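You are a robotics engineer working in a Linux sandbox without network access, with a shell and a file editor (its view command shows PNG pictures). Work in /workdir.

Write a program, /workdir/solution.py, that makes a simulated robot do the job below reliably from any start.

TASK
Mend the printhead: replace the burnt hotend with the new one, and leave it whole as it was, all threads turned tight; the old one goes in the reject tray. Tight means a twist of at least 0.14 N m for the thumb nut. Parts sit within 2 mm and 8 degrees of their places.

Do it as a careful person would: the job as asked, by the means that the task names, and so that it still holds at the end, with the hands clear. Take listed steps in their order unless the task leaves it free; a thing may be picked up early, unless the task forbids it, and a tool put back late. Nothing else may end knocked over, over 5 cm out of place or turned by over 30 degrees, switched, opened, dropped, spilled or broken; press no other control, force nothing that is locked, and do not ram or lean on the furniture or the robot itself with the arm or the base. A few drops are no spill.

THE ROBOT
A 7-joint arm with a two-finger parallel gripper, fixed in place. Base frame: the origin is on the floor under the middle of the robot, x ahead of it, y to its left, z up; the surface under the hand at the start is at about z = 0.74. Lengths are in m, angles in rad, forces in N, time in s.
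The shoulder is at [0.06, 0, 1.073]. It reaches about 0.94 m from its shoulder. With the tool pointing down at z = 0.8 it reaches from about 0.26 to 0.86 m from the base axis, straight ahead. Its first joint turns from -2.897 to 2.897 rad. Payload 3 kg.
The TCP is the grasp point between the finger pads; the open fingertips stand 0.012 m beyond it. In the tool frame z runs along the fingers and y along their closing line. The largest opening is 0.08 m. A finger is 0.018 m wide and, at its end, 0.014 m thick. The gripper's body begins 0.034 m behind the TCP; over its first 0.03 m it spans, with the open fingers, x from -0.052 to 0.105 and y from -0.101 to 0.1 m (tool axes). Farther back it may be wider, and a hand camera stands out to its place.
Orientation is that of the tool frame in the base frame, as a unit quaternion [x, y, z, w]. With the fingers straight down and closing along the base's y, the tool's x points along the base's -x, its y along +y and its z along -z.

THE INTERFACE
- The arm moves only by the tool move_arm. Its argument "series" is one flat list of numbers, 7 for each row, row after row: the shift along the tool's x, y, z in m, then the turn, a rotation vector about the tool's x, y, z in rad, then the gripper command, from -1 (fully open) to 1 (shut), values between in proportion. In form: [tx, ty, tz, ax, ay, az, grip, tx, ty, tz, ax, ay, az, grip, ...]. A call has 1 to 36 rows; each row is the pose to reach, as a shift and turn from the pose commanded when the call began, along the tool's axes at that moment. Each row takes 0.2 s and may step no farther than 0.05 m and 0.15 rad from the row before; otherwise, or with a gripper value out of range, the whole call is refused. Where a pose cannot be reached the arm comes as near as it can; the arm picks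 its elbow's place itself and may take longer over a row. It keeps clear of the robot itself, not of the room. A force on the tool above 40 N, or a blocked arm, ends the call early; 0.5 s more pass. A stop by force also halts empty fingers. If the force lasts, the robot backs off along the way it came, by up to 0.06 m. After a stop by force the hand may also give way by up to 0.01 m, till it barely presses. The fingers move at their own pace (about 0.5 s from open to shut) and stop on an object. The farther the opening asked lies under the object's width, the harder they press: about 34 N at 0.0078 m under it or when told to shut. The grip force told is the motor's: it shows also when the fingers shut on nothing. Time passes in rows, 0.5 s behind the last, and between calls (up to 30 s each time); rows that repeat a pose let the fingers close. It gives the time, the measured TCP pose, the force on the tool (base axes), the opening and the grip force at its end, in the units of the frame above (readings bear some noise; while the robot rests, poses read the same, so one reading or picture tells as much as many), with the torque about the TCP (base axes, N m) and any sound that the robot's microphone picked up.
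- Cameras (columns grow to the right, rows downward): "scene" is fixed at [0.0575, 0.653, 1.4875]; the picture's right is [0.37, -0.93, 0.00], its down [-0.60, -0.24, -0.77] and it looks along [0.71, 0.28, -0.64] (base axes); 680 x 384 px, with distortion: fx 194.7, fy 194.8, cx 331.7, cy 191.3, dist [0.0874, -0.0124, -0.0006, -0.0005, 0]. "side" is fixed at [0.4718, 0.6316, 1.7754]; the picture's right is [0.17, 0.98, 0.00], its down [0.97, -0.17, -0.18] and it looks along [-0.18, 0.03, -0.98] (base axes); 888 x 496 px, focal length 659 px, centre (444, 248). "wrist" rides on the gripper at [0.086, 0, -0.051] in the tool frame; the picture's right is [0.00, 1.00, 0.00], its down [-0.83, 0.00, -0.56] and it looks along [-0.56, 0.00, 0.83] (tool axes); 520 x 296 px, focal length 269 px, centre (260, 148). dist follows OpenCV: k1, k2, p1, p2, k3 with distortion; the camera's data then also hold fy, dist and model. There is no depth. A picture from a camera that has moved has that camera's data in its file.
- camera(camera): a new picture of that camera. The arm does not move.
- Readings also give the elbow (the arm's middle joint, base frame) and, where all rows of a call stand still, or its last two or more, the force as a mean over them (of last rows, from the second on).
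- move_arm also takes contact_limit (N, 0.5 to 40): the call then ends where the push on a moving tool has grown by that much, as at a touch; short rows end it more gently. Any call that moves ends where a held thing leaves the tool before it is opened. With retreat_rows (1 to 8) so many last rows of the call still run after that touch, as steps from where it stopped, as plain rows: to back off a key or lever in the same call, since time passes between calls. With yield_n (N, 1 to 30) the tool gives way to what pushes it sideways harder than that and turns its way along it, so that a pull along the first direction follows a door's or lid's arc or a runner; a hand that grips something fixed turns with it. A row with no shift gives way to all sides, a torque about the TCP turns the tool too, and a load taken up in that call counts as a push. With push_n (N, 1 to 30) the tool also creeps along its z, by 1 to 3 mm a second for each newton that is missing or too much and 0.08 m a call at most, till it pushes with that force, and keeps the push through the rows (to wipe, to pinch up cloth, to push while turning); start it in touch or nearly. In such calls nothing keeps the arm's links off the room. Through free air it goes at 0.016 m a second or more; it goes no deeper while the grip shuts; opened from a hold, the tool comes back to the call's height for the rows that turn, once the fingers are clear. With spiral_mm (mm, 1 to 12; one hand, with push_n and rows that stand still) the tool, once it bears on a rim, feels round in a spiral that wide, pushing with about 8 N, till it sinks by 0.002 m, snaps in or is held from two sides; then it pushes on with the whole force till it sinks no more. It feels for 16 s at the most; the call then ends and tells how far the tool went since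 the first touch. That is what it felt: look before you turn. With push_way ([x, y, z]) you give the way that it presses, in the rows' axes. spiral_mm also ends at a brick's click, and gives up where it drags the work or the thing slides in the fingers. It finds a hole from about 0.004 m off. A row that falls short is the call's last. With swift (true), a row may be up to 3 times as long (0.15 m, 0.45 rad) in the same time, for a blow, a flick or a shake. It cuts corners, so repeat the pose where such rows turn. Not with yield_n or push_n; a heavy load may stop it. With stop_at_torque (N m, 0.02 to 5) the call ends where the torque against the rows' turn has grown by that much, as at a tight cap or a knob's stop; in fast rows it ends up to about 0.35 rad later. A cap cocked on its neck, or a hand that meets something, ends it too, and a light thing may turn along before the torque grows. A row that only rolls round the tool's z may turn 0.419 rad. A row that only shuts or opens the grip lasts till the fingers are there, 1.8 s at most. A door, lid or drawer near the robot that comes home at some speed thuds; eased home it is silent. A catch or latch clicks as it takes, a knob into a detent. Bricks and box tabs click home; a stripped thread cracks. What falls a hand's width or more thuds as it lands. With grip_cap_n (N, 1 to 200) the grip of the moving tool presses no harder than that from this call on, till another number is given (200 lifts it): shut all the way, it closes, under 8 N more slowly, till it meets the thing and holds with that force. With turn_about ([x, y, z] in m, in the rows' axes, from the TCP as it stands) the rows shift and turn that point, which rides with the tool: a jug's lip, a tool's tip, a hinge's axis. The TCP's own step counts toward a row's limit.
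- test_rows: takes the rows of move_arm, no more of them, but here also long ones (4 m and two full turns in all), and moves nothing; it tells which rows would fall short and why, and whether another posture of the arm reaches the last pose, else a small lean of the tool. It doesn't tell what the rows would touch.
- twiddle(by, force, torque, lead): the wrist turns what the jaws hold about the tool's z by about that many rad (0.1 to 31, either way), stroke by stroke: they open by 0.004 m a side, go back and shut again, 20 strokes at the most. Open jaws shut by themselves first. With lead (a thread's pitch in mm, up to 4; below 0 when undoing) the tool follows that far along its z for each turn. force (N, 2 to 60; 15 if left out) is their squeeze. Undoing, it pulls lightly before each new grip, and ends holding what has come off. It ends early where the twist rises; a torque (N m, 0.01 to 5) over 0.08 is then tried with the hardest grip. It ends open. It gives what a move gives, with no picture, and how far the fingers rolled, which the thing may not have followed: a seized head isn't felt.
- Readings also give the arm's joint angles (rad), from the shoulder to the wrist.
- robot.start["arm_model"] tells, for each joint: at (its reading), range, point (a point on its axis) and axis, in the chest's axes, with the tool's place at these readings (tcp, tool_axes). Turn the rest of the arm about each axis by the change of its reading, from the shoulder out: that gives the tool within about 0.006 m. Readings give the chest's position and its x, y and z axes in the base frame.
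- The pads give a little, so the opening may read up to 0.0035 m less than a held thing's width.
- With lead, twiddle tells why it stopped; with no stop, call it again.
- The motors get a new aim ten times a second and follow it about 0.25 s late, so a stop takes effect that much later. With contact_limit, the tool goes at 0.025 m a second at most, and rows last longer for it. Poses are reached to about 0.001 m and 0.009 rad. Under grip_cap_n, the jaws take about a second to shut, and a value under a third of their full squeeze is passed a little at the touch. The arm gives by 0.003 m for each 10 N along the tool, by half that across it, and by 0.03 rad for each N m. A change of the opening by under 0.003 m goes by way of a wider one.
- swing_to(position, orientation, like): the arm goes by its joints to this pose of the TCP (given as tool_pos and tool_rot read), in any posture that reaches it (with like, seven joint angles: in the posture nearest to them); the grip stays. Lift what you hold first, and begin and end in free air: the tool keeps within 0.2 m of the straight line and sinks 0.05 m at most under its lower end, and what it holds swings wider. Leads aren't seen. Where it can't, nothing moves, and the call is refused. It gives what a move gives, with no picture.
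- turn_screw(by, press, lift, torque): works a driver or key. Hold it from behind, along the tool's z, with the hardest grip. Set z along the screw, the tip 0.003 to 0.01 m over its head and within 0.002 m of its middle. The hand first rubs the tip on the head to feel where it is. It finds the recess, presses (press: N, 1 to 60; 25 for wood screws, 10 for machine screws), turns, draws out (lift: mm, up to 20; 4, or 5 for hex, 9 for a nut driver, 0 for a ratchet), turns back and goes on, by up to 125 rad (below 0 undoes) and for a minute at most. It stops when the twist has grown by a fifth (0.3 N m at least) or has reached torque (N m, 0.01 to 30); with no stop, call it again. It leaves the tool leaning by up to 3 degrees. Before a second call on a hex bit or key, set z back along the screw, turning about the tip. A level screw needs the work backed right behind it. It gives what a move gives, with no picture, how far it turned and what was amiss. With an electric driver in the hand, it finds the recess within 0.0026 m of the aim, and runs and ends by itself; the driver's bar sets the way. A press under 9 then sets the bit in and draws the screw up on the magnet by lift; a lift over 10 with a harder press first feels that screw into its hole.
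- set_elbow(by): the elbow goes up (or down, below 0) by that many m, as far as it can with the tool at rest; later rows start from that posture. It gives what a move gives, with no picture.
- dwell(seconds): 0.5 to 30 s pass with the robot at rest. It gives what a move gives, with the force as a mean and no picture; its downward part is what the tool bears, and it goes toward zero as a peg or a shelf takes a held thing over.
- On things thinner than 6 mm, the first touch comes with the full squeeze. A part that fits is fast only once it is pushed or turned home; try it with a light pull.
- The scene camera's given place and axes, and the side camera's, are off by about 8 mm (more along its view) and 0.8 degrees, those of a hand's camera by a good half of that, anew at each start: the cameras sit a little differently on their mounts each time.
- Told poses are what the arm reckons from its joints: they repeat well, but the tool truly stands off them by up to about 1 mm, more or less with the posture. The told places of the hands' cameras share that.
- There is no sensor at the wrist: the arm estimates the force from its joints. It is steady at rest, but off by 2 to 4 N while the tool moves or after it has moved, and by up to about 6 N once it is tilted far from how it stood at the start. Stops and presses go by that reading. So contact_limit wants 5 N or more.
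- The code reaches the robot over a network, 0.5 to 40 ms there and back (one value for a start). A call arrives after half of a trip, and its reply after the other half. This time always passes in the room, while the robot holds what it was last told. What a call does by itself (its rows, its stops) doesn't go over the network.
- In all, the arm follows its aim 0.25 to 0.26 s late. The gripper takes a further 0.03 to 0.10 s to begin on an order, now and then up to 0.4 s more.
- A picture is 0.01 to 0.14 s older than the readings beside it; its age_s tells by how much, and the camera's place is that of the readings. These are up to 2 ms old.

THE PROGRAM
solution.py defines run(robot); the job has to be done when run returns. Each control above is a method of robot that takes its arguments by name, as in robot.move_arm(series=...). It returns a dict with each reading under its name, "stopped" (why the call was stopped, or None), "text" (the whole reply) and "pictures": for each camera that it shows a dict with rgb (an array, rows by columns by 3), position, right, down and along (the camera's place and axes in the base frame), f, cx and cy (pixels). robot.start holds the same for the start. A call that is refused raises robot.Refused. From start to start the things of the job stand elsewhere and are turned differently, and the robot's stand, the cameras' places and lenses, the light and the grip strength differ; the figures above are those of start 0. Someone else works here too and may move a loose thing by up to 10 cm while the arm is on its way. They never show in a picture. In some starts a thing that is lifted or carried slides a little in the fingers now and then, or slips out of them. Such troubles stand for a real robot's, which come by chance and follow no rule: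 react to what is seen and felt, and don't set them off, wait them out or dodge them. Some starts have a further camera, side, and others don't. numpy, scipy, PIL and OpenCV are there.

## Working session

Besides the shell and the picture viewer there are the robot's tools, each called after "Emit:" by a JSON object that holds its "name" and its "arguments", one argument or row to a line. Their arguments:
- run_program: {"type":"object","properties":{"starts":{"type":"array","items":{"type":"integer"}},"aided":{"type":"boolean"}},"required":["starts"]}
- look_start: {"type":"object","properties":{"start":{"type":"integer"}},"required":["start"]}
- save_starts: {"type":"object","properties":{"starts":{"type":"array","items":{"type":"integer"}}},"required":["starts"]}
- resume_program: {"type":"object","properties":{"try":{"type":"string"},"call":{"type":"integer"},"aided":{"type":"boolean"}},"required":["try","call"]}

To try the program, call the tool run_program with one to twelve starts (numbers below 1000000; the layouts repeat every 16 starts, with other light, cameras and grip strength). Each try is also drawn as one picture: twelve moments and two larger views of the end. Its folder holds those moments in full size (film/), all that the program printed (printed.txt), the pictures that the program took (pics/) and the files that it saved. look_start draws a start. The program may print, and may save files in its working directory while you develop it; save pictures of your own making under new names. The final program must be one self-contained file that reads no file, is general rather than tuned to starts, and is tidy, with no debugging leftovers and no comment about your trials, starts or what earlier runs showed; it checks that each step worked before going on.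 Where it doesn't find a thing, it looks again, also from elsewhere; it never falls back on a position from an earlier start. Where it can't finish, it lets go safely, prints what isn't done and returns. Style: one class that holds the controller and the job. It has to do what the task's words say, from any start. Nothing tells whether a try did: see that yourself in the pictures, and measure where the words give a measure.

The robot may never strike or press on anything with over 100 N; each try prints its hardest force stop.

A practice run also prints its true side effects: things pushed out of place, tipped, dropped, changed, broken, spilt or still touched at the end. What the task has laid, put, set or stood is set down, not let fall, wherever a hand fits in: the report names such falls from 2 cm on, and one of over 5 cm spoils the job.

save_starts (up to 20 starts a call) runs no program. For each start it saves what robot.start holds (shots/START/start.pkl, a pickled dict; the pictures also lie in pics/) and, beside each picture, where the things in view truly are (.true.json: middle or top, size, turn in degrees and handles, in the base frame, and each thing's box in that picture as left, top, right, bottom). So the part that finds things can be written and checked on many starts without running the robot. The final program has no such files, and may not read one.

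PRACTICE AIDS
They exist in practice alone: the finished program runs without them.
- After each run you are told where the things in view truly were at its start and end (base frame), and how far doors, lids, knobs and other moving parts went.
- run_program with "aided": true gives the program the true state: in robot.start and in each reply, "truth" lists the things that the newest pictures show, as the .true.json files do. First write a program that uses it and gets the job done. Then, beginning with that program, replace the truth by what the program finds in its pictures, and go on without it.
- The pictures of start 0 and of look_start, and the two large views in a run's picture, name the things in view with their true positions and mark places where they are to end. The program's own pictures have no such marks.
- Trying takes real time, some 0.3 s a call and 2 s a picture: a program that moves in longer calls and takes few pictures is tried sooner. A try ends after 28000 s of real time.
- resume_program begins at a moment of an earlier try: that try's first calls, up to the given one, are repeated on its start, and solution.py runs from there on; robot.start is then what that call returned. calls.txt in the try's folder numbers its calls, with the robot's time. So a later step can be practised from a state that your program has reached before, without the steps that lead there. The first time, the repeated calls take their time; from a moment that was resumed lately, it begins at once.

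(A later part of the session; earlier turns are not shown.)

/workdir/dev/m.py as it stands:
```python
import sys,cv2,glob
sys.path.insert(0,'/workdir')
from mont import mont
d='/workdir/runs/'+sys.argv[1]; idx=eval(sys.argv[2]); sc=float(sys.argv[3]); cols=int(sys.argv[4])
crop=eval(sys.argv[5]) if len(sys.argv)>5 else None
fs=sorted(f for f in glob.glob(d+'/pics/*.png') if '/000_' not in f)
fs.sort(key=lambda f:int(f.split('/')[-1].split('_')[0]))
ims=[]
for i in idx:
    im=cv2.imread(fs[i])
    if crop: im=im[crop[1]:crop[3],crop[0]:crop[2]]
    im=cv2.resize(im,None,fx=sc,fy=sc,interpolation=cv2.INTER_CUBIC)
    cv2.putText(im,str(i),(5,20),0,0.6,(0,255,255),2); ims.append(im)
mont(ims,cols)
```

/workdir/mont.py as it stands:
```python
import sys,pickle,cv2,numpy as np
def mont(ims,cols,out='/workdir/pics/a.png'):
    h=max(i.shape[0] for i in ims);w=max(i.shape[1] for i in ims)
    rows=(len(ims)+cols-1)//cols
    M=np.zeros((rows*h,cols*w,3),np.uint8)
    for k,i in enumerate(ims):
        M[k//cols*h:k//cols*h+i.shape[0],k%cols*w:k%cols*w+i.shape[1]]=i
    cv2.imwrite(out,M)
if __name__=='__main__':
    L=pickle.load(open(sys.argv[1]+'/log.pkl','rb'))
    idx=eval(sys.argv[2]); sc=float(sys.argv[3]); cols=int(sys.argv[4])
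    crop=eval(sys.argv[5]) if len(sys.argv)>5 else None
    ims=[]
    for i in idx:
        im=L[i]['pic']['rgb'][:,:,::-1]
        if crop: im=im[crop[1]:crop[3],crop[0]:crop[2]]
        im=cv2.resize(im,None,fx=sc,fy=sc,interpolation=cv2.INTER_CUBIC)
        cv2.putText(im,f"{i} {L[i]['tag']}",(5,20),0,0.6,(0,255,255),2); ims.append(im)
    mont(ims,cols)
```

Emit:
{"name": "run_program", "arguments": {
  "starts": [212,213,214,215,216,217,218,219,220,221,222,223]
}}

```text
start 212: the program ran to its end; ended at 1035 s after 637 calls; force stops 0; side effects: none; picture: runs/032_start212/film.png
truly, at the start (base frame, m): new hotend middle [0.366, 0.689, 0.752], turned -55.0 degrees; hotend clamp middle [0.455, 0.682, 0.783], turned -45.0 degrees; cooling fan middle [0.436, 0.662, 0.792], turned -45.0 degrees; slatted cowl middle [0.441, 0.667, 0.791], turned -45.0 degrees; thumb nut middle [0.432, 0.708, 0.8], turned -45.0 degrees; thumb nut middle [0.449, 0.626, 0.8], turned -45.0 degrees; head tray top [0.51, 0.538, 0.744], turned -67.0 degrees; reject tray middle [0.51, 0.538, 0.752], turned -67.0 degrees
truly, at the end (base frame, m): new hotend middle [0.44, 0.667, 0.776], turned -45.0 degrees; hotend clamp middle [0.455, 0.681, 0.783], turned -45.0 degrees; cooling fan middle [0.436, 0.662, 0.792], turned -45.0 degrees; slatted cowl middle [0.44, 0.667, 0.791], turned -45.0 degrees; thumb nut middle [0.432, 0.708, 0.8], turned -42.0 degrees; thumb nut middle [0.449, 0.626, 0.8], turned 146.0 degrees; burnt hotend middle [0.511, 0.535, 0.755], turned -105.0 degrees; head tray top [0.511, 0.538, 0.744], turned -67.0 degrees; reject tray middle [0.511, 0.538, 0.752], turned -67.0 degrees; planet gear middle [0.64, 0.449, 0.747],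 turned -11.0 degrees; planet gear middle [0.704, 0.407, 0.747], turned -28.0 degrees; ring gear middle [0.795, 0.491, 0.747], turned -45.0 degrees; printhead leaflet middle [0.652, 0.844, 0.873], turned -37.0 degrees; hotend rest middle [0.315, 0.781, 0.752], turned -45.0 degrees
Trying to fit the new hotend: the new hotend slipped out of the fingers
The printhead is mended.

start 213: the program ran to its end; ended at 984 s after 610 calls; force stops 0; side effects: none; picture: runs/032_start213/film.png
truly, at the start (base frame, m): new hotend middle [0.874, 0.33, 0.751], turned -148.0 degrees; hotend clamp middle [0.804, 0.16, 0.783], turned -90.0 degrees; cooling fan middle [0.776, 0.16, 0.792], turned -90.0 degrees; slatted cowl middle [0.783, 0.16, 0.791], turned -90.0 degrees; thumb nut middle [0.806, 0.195, 0.8], turned -90.0 degrees; thumb nut middle [0.76, 0.125, 0.8], turned -90.0 degrees; burnt hotend middle [0.782, 0.16, 0.776], turned -90.0 degrees; head tray top [0.727, 0.032, 0.744], turned -102.0 degrees; planet gear middle [0.77, -0.135, 0.747], turned -56.0 degrees; reject tray middle [0.727, 0.032, 0.752], turned -102.0 degrees; planet gear middle [0.785, -0.21, 0.747], turned -73.0 degrees; planet gear middle [0.77, -0.285, 0.747], turned -90.0 degrees
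truly, at the end (base frame, m): new hotend middle [0.783, 0.16, 0.776], turned -90.0 degrees; hotend clamp middle [0.804, 0.16, 0.783], turned -90.0 degrees; cooling fan middle [0.776, 0.16, 0.792], turned -90.0 degrees; slatted cowl middle [0.784, 0.16, 0.791], turned -90.0 degrees; thumb nut middle [0.806, 0.195, 0.8], turned 90.0 degrees; thumb nut middle [0.76, 0.125, 0.8], turned 98.0 degrees; burnt hotend middle [0.728, 0.033, 0.755], turned -60.0 degrees; head tray top [0.727, 0.032, 0.744], turned -102.0 degrees; reject tray middle [0.727, 0.032, 0.752], turned -102.0 degrees; planet gear middle [0.77, -0.135, 0.747], turned -56.0 degrees; planet gear middle [0.785, -0.21, 0.747], turned -73.0 degrees; hotend rest middle [0.775, 0.33, 0.752], turned -90.0 degrees; ring gear middle [0.91, -0.215, 0.747], turned -90.0 degrees; planet gear middle [0.77, -0.285, 0.747], turned -90.0 degrees; printhead leaflet middle [1.106, 0.126, 0.873], turned -71.0 degrees
The printhead is mended.

start 214: the program ran to its end; ended at 952 s after 588 calls; force stops 0; side effects: none; picture: runs/032_start214/film.png
truly, at the start (base frame, m): new hotend middle [0.627, 0.149, 0.751], turned 176.0 degrees; hotend clamp middle [0.754, 0.01, 0.783], turned -90.0 degrees; cooling fan middle [0.726, 0.01, 0.792], turned -90.0 degrees; slatted cowl middle [0.733, 0.01, 0.791], turned -90.0 degrees; thumb nut middle [0.756, 0.045, 0.8], turned -90.0 degrees; thumb nut middle [0.71, -0.025, 0.8], turned -90.0 degrees; head tray top [0.602, -0.005, 0.744], turned -46.0 degrees; reject tray middle [0.602, -0.005, 0.752], turned -46.0 degrees; hotend rest middle [0.725, 0.18, 0.752], turned -90.0 degrees
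truly, at the end (base frame, m): new hotend middle [0.733, 0.009, 0.776], turned -90.0 degrees; hotend clamp middle [0.754, 0.01, 0.783], turned -90.0 degrees; cooling fan middle [0.726, 0.01, 0.792], turned -90.0 degrees; slatted cowl middle [0.733, 0.01, 0.791], turned -90.0 degrees; thumb nut middle [0.756, 0.045, 0.8], turned 19.0 degrees; thumb nut middle [0.71, -0.025, 0.8], turned 115.0 degrees; burnt hotend middle [0.603, -0.004, 0.755], turned -90.0 degrees; head tray top [0.603, -0.005, 0.744], turned -46.0 degrees; reject tray middle [0.603, -0.005, 0.752], turned -46.0 degrees; hotend rest middle [0.725, 0.18, 0.752], turned -90.0 degrees; printhead leaflet middle [0.925, 0.045, 0.873], turned -84.0 degrees; planet gear middle [0.72, -0.285, 0.747], turned -56.0 degrees; planet gear middle [0.735, -0.36, 0.747], turned -73.0 degrees
The printhead is mended.

start 215: the program ran to its end; ended at 1011 s after 619 calls; force stops 0; side effects: none; picture: runs/032_start215/film.png
truly, at the start (base frame, m): new hotend middle [0.619, 0.045, 0.751], turned 120.0 degrees; hotend clamp middle [0.754, 0.01, 0.783], turned -90.0 degrees; cooling fan middle [0.726, 0.01, 0.792], turned -90.0 degrees; slatted cowl middle [0.733, 0.01, 0.791], turned -90.0 degrees; thumb nut middle [0.756, 0.045, 0.8], turned -90.0 degrees; thumb nut middle [0.71, -0.025, 0.8], turned -90.0 degrees; head tray top [0.667, -0.138, 0.744], turned -21.0 degrees; hotend rest middle [0.725, 0.18, 0.752], turned -90.0 degrees; reject tray middle [0.667, -0.138, 0.752], turned -21.0 degrees
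truly, at the end (base frame, m): new hotend middle [0.733, 0.01, 0.776], turned -90.0 degrees; hotend clamp middle [0.754, 0.01, 0.783], turned -90.0 degrees; cooling fan middle [0.726, 0.01, 0.792], turned -90.0 degrees; slatted cowl middle [0.734, 0.01, 0.791], turned -90.0 degrees; thumb nut middle [0.756, 0.045, 0.8], turned 109.0 degrees; thumb nut middle [0.71, -0.025, 0.8], turned 113.0 degrees; burnt hotend middle [0.668, -0.14, 0.755], turned -60.0 degrees; head tray top [0.667, -0.138, 0.744], turned -21.0 degrees; reject tray middle [0.667, -0.138, 0.752], turned -21.0 degrees; planet gear middle [0.72, -0.285, 0.747], turned -56.0 degrees; planet gear middle [0.735, -0.36, 0.747], turned -73.0 degrees; planet gear middle [0.72, -0.435, 0.747], turned -90.0 degrees; ring gear middle [0.86, -0.365, 0.747], turned -90.0 degrees; hotend rest middle [0.725, 0.18, 0.752], turned -90.0 degrees
The printhead is mended.

start 216: the program ran to its end; ended at 1002 s after 629 calls; force stops 0; side effects: none; picture: runs/032_start216/film.png
truly, at the start (base frame, m): new hotend middle [0.47, 0.567, 0.751], turned 88.0 degrees; hotend clamp middle [0.385, 0.54, 0.783], turned -45.0 degrees; cooling fan middle [0.365, 0.521, 0.792], turned -45.0 degrees; slatted cowl middle [0.37, 0.525, 0.791], turned -45.0 degrees; thumb nut middle [0.361, 0.566, 0.8], turned -45.0 degrees; thumb nut middle [0.378, 0.484, 0.8], turned -45.0 degrees; head tray top [0.506, 0.419, 0.744], turned -175.0 degrees; planet gear middle [0.569, 0.308, 0.747], turned -11.0 degrees; reject tray middle [0.506, 0.419, 0.752], turned -175.0 degrees; planet gear middle [0.633, 0.265, 0.747], turned -28.0 degrees; planet gear middle [0.675, 0.202, 0.747], turned -45.0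 degrees
truly, at the end (base frame, m): new hotend middle [0.369, 0.525, 0.776], turned -45.0 degrees; hotend clamp middle [0.385, 0.54, 0.783], turned -45.0 degrees; cooling fan middle [0.365, 0.521, 0.792], turned -45.0 degrees; slatted cowl middle [0.37, 0.525, 0.791], turned -45.0 degrees; thumb nut middle [0.361, 0.566, 0.8], turned 168.0 degrees; thumb nut middle [0.378, 0.484, 0.8], turned 142.0 degrees; burnt hotend middle [0.502, 0.419, 0.755], turned -14.0 degrees; head tray top [0.506, 0.419, 0.744], turned -175.0 degrees; reject tray middle [0.506, 0.419, 0.752], turned -175.0 degrees; planet gear middle [0.569, 0.308, 0.747], turned -11.0 degrees; planet gear middle [0.633, 0.265, 0.747], turned -28.0 degrees; ring gear middle [0.725, 0.35, 0.747], turned -45.0 degrees; printhead leaflet middle [0.517, 0.731, 0.873], turned -46.0 degrees; hotend rest middle [0.244, 0.64, 0.752], turned -45.0 degrees; post cap middle [0.838, 0.308, 0.747], turned -45.0 degrees
The printhead is mended.

start 217: the program ran to its end; ended at 938 s after 595 calls; force stops 0; side effects: none; picture: runs/032_start217/film.png
truly, at the start (base frame, m): new hotend middle [0.347, 0.53, 0.751], turned -3.0 degrees; hotend clamp middle [0.42, 0.646, 0.783], turned -45.0 degrees; cooling fan middle [0.4, 0.627, 0.792], turned -45.0 degrees; slatted cowl middle [0.405, 0.631, 0.791], turned -45.0 degrees; thumb nut middle [0.397, 0.673, 0.8], turned -45.0 degrees; thumb nut middle [0.414, 0.591, 0.8], turned -45.0 degrees; head tray top [0.549, 0.551, 0.744], turned -75.0 degrees; planet gear middle [0.605, 0.414, 0.747], turned -11.0 degrees; reject tray middle [0.549, 0.551, 0.752], turned -75.0 degrees
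truly, at the end (base frame, m): new hotend middle [0.404, 0.631, 0.776], turned -45.0 degrees; hotend clamp middle [0.42, 0.646, 0.783], turned -45.0 degrees; cooling fan middle [0.4, 0.627, 0.792], turned -45.0 degrees; slatted cowl middle [0.405, 0.632, 0.791], turned -45.0 degrees; thumb nut middle [0.397, 0.673, 0.8], turned 168.0 degrees; thumb nut middle [0.414, 0.591, 0.8], turned 140.0 degrees; burnt hotend middle [0.55, 0.551, 0.755], turned -45.0 degrees; head tray top [0.549, 0.551, 0.744], turned -75.0 degrees; reject tray middle [0.549, 0.551, 0.752], turned -75.0 degrees; planet gear middle [0.605, 0.414, 0.747], turned -11.0 degrees; planet gear middle [0.668, 0.371, 0.747], turned -28.0 degrees; ring gear middle [0.76, 0.456, 0.747], turned -45.0 degrees; planet gear middle [0.711, 0.308, 0.747], turned -45.0 degrees; printhead leaflet middle [0.61, 0.892, 0.873], turned -35.0 degrees; hotend rest middle [0.279, 0.746, 0.752], turned -45.0 degrees; post cap middle [0.873, 0.414, 0.747], turned -45.0 degrees
The printhead is mended.

start 218: the program ran to its end; ended at 916 s after 583 calls; force stops 0; side effects: none; picture: runs/032_start218/film.png
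truly, at the start (base frame, m): new hotend middle [0.331, 0.591, 0.761], turned -10.0 degrees; hotend clamp middle [0.526, 0.611, 0.783], turned -45.0 degrees; cooling fan middle [0.506, 0.591, 0.792], turned -45.0 degrees; slatted cowl middle [0.511, 0.596, 0.791], turned -45.0 degrees; thumb nut middle [0.503, 0.637, 0.8], turned -45.0 degrees; thumb nut middle [0.52, 0.555, 0.8], turned -45.0 degrees; head tray top [0.599, 0.464, 0.744], turned -53.0 degrees; levelling knob middle [-0.033, 0.549, 0.747], turned 45.0 degrees; levelling knob middle [-0.093, 0.489, 0.747], turned 45.0 degrees
truly, at the end (base frame, m): new hotend middle [0.511, 0.596, 0.776], turned -45.0 degrees; hotend clamp middle [0.526, 0.611, 0.783], turned -45.0 degrees; cooling fan middle [0.506, 0.591, 0.792], turned -45.0 degrees; slatted cowl middle [0.512, 0.596, 0.791], turned -45.0 degrees; thumb nut middle [0.503, 0.637, 0.8], turned 150.0 degrees; thumb nut middle [0.52, 0.555, 0.8], turned 156.0 degrees; burnt hotend middle [0.602, 0.463, 0.755], turned -45.0 degrees; head tray top [0.599, 0.464, 0.744], turned -53.0 degrees; reject tray middle [0.599, 0.464, 0.752], turned -53.0 degrees; planet gear middle [0.711, 0.378, 0.747], turned -11.0 degrees; planet gear middle [0.774, 0.336, 0.747], turned -28.0 degrees; ring gear middle [0.866, 0.421, 0.747], turned -45.0 degrees; planet gear middle [0.817, 0.272, 0.747], turned -45.0 degrees; hotend rest middle [0.334, 0.606, 0.752], turned -12.0 degrees; printhead leaflet middle [0.859, 0.773, 0.873], turned -39.0 degrees
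The printhead is mended.

start 219: the program ran to its end; ended at 1152 s after 694 calls; force stops 0; side effects: none; picture: runs/032_start219/film.png
truly, at the start (base frame, m): new hotend middle [0.269, 0.708, 0.752], turned -148.0 degrees; hotend clamp middle [0.385, 0.682, 0.783], turned -45.0 degrees; cooling fan middle [0.365, 0.662, 0.792], turned -45.0 degrees; slatted cowl middle [0.37, 0.667, 0.791], turned -45.0 degrees; thumb nut middle [0.361, 0.708, 0.8], turned -45.0 degrees; thumb nut middle [0.378, 0.626, 0.8], turned -45.0 degrees; burnt hotend middle [0.369, 0.666, 0.776], turned -45.0 degrees; head tray top [0.399, 0.531, 0.744], turned -166.0 degrees; hotend rest middle [0.19, 0.716, 0.752], turned -57.0 degrees; reject tray middle [0.399, 0.531, 0.752], turned -166.0 degrees; levelling knob middle [-0.175, 0.62, 0.747], turned 45.0 degrees
truly, at the end (base frame, m): new hotend middle [0.369, 0.666, 0.776], turned 135.0 degrees; hotend clamp middle [0.384, 0.682, 0.783], turned -45.0 degrees; cooling fan middle [0.365, 0.662, 0.792], turned -45.0 degrees; slatted cowl middle [0.37, 0.667, 0.791], turned -45.0 degrees; thumb nut middle [0.361, 0.708, 0.8], turned 164.0 degrees; thumb nut middle [0.378, 0.626, 0.8], turned 168.0 degrees; burnt hotend middle [0.397, 0.532, 0.755], turned -15.0 degrees; head tray top [0.4, 0.532, 0.744], turned -166.0 degrees; reject tray middle [0.4, 0.532, 0.752], turned -166.0 degrees; planet gear middle [0.569, 0.449, 0.747], turned -11.0 degrees; planet gear middle [0.633, 0.407, 0.747], turned -28.0 degrees; hotend rest middle [0.19, 0.716, 0.752], turned -57.0 degrees; planet gear middle [0.675, 0.343, 0.747], turned -45.0 degrees; ring gear middle [0.725, 0.491, 0.747], turned -45.0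 degrees
Trying to fit the new hotend: the new hotend slipped out of the fingers
Trying to fit the clamp: the fingers missed the clamp
The printhead is mended.

start 220: the program ran to its end; ended at 1293 s after 817 calls; force stops 0; side effects: none; picture: runs/032_start220/film.png
truly, at the start (base frame, m): new hotend middle [0.216, 0.476, 0.751], turned -115.0 degrees; hotend clamp middle [0.42, 0.576, 0.783], turned -45.0 degrees; cooling fan middle [0.4, 0.556, 0.792], turned -45.0 degrees; slatted cowl middle [0.405, 0.561, 0.791], turned -45.0 degrees; thumb nut middle [0.397, 0.602, 0.8], turned -45.0 degrees; thumb nut middle [0.414, 0.52, 0.8], turned -45.0 degrees; head tray top [0.478, 0.388, 0.744], turned -28.0 degrees; reject tray middle [0.478, 0.388, 0.752], turned -28.0 degrees; planet gear middle [0.605, 0.343, 0.747], turned -11.0 degrees; planet gear middle [0.668, 0.301, 0.747], turned -28.0 degrees
truly, at the end (base frame, m): new hotend middle [0.405, 0.56, 0.776], turned -45.0 degrees; hotend clamp middle [0.42, 0.576, 0.783], turned -45.0 degrees; cooling fan middle [0.4, 0.556, 0.792], turned -45.0 degrees; slatted cowl middle [0.406, 0.561, 0.791], turned -45.0 degrees; thumb nut middle [0.397, 0.602, 0.8], turned 172.0 degrees; thumb nut middle [0.414, 0.52, 0.8], turned 176.0 degrees; burnt hotend middle [0.48, 0.388, 0.755], turned -45.0 degrees; head tray top [0.479, 0.388, 0.744], turned -28.0 degrees; reject tray middle [0.479, 0.388, 0.752], turned -28.0 degrees; planet gear middle [0.605, 0.343, 0.747], turned -11.0 degrees; planet gear middle [0.668, 0.301, 0.747], turned -28.0 degrees; planet gear middle [0.711, 0.237, 0.747], turned -45.0 degrees; ring gear middle [0.76, 0.386, 0.747], turned -45.0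 degrees; hotend rest middle [0.207, 0.561, 0.752], turned -43.0 degrees; printhead leaflet middle [0.564, 0.743, 0.873], turned -35.0 degrees
Trying to take off the cowl: something is in the way under the cowl
Trying to take off the fan: something is in the way under the fan
Trying to take off the fan: the fan slipped out of the fingers
Trying to take off the clamp: something is in the way under the clamp
Trying to fit the new hotend: the fingers met something on the way in
Trying to fit the new hotend: the fingers met something on the way in
Trying to fit the new hotend: the fingers met something on the way in
Trying to fit the new hotend: the fingers met something on the way in
Trying to fit the new hotend: the fingers met something on the way in
Trying to fit the new hotend: the fingers met something on the way in
The printhead is mended.

start 221: the program ran to its end; ended at 916 s after 576 calls; force stops 0; side effects: none; picture: runs/032_start221/film.png
truly, at the start (base frame, m): new hotend middle [0.259, 0.507, 0.762], turned 139.0 degrees; hotend clamp middle [0.455, 0.54, 0.783], turned -45.0 degrees; cooling fan middle [0.436, 0.52, 0.792], turned -45.0 degrees; slatted cowl middle [0.441, 0.525, 0.791], turned -45.0 degrees; thumb nut middle [0.432, 0.566, 0.8], turned -45.0 degrees; thumb nut middle [0.449, 0.484, 0.8], turned -45.0 degrees; head tray top [0.567, 0.494, 0.744], turned -35.0 degrees; hotend rest middle [0.285, 0.564, 0.752], turned -83.0 degrees; reject tray middle [0.567, 0.494, 0.752], turned -35.0 degrees; planet gear middle [0.64, 0.308, 0.747], turned -11.0 degrees; printhead leaflet middle [0.617, 0.702, 0.873], turned -46.0 degrees
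truly, at the end (base frame, m): new hotend middle [0.44, 0.525, 0.776], turned -45.0 degrees; hotend clamp middle [0.455, 0.54, 0.783], turned -45.0 degrees; cooling fan middle [0.436, 0.521, 0.792], turned -45.0 degrees; slatted cowl middle [0.441, 0.526, 0.791], turned -45.0 degrees; thumb nut middle [0.432, 0.566, 0.8], turned 148.0 degrees; thumb nut middle [0.449, 0.484, 0.8], turned 157.0 degrees; burnt hotend middle [0.568, 0.496, 0.755], turned -45.0 degrees; head tray top [0.567, 0.494, 0.744], turned -35.0 degrees; reject tray middle [0.567, 0.494, 0.752], turned -35.0 degrees; printhead leaflet middle [0.617, 0.702, 0.873], turned -46.0 degrees; planet gear middle [0.64, 0.308, 0.747], turned -11.0 degrees; planet gear middle [0.704, 0.265, 0.747], turned -28.0 degrees; ring gear middle [0.795, 0.35, 0.747], turned -45.0 degrees; hotend rest middle [0.285, 0.564, 0.752], turned -83.0 degrees
The printhead is mended.

start 222: the program ran to its end; ended at 978 s after 622 calls; force stops 0; side effects: none; picture: runs/032_start222/film.png
truly, at the start (base frame, m): new hotend middle [0.289, 0.693, 0.751], turned -132.0 degrees; hotend clamp middle [0.42, 0.646, 0.783], turned -45.0 degrees; cooling fan middle [0.4, 0.626, 0.792], turned -45.0 degrees; slatted cowl middle [0.405, 0.631, 0.791], turned -45.0 degrees; thumb nut middle [0.397, 0.672, 0.8], turned -45.0 degrees; thumb nut middle [0.414, 0.59, 0.8], turned -45.0 degrees; head tray top [0.554, 0.618, 0.744], turned 139.0 degrees
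truly, at the end (base frame, m): new hotend middle [0.405, 0.631, 0.776], turned -45.0 degrees; hotend clamp middle [0.42, 0.647, 0.783], turned -45.0 degrees; cooling fan middle [0.4, 0.627, 0.792], turned -45.0 degrees; slatted cowl middle [0.405, 0.632, 0.791], turned -45.0 degrees; thumb nut middle [0.397, 0.672, 0.8], turned 168.0 degrees; thumb nut middle [0.414, 0.59, 0.8], turned 138.0 degrees; burnt hotend middle [0.555, 0.618, 0.755], turned -45.0 degrees; head tray top [0.554, 0.618, 0.744], turned 139.0 degrees; reject tray middle [0.554, 0.618, 0.752], turned 139.0 degrees; printhead leaflet middle [0.717, 0.772, 0.873], turned -48.0 degrees; planet gear middle [0.605, 0.414, 0.747], turned -11.0 degrees; planet gear middle [0.668, 0.371, 0.747], turned -28.0 degrees; ring gear middle [0.76, 0.456, 0.747], turned -45.0 degrees; hotend rest middle [0.204, 0.667, 0.752], turned -23.0 degrees; planet gear middle [0.711, 0.307, 0.747], turned -45.0 degrees; post cap middle [0.873, 0.414, 0.747], turned -45.0 degrees
The printhead is mended.

start 223: the program ran to its end; ended at 940 s after 580 calls; force stops 0; side effects: none; picture: runs/032_start223/film.png
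truly, at the start (base frame, m): new hotend middle [0.437, 0.669, 0.751], turned -123.0 degrees; hotend clamp middle [0.526, 0.611, 0.783], turned -45.0 degrees; cooling fan middle [0.506, 0.591, 0.792], turned -45.0 degrees; slatted cowl middle [0.511, 0.596, 0.791], turned -45.0 degrees; thumb nut middle [0.503, 0.637, 0.8], turned -45.0 degrees; thumb nut middle [0.52, 0.555, 0.8], turned -45.0 degrees; burnt hotend middle [0.511, 0.596, 0.776], turned -45.0 degrees; head tray top [0.631, 0.469, 0.744], turned -149.0 degrees; levelling knob middle [-0.033, 0.549, 0.747], turned 45.0 degrees
truly, at the end (base frame, m): new hotend middle [0.511, 0.596, 0.776], turned -45.0 degrees; hotend clamp middle [0.526, 0.611, 0.783], turned -45.0 degrees; cooling fan middle [0.506, 0.591, 0.792], turned -46.0 degrees; slatted cowl middle [0.512, 0.596, 0.791], turned -45.0 degrees; thumb nut middle [0.503, 0.637, 0.8], turned 143.0 degrees; thumb nut middle [0.52, 0.555, 0.8], turned 153.0 degrees; burnt hotend middle [0.628, 0.471, 0.755], turned -15.0 degrees; head tray top [0.631, 0.469, 0.744], turned -149.0 degrees; reject tray middle [0.631, 0.469, 0.752], turned -149.0 degrees; planet gear middle [0.711, 0.378, 0.747], turned -11.0 degrees; planet gear middle [0.774, 0.336, 0.747], turned -28.0 degrees; ring gear middle [0.866, 0.421, 0.747], turned -45.0 degrees; planet gear middle [0.817, 0.272, 0.747], turned -45.0 degrees; printhead leaflet middle [0.763, 0.802, 0.873], turned -48.0 degrees; hotend rest middle [0.433, 0.75, 0.752], turned -17.0 degrees; post cap middle [0.979, 0.378, 0.747], turned -45.0 degrees
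The printhead is mended.
```

View /workdir/runs/032_start220/film.png

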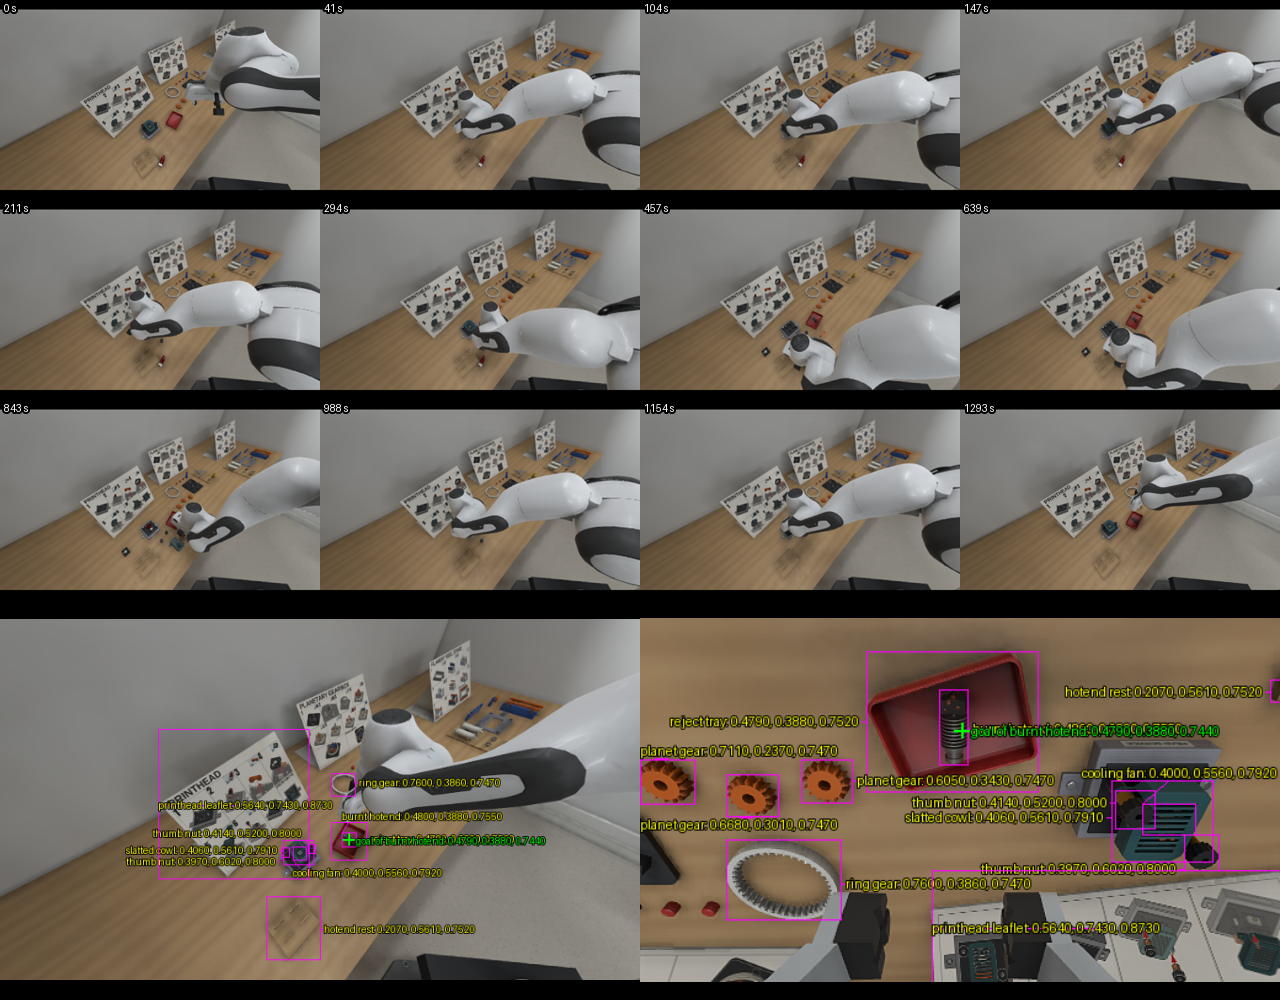

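```bash
cd /workdir && cp solution.py keep_final_032.py && grep -c camera runs/032_start220/calls.txt && python3 dev/m.py 032_start220 "list(range(10,46))" 0.62 6
```

```text
145
```

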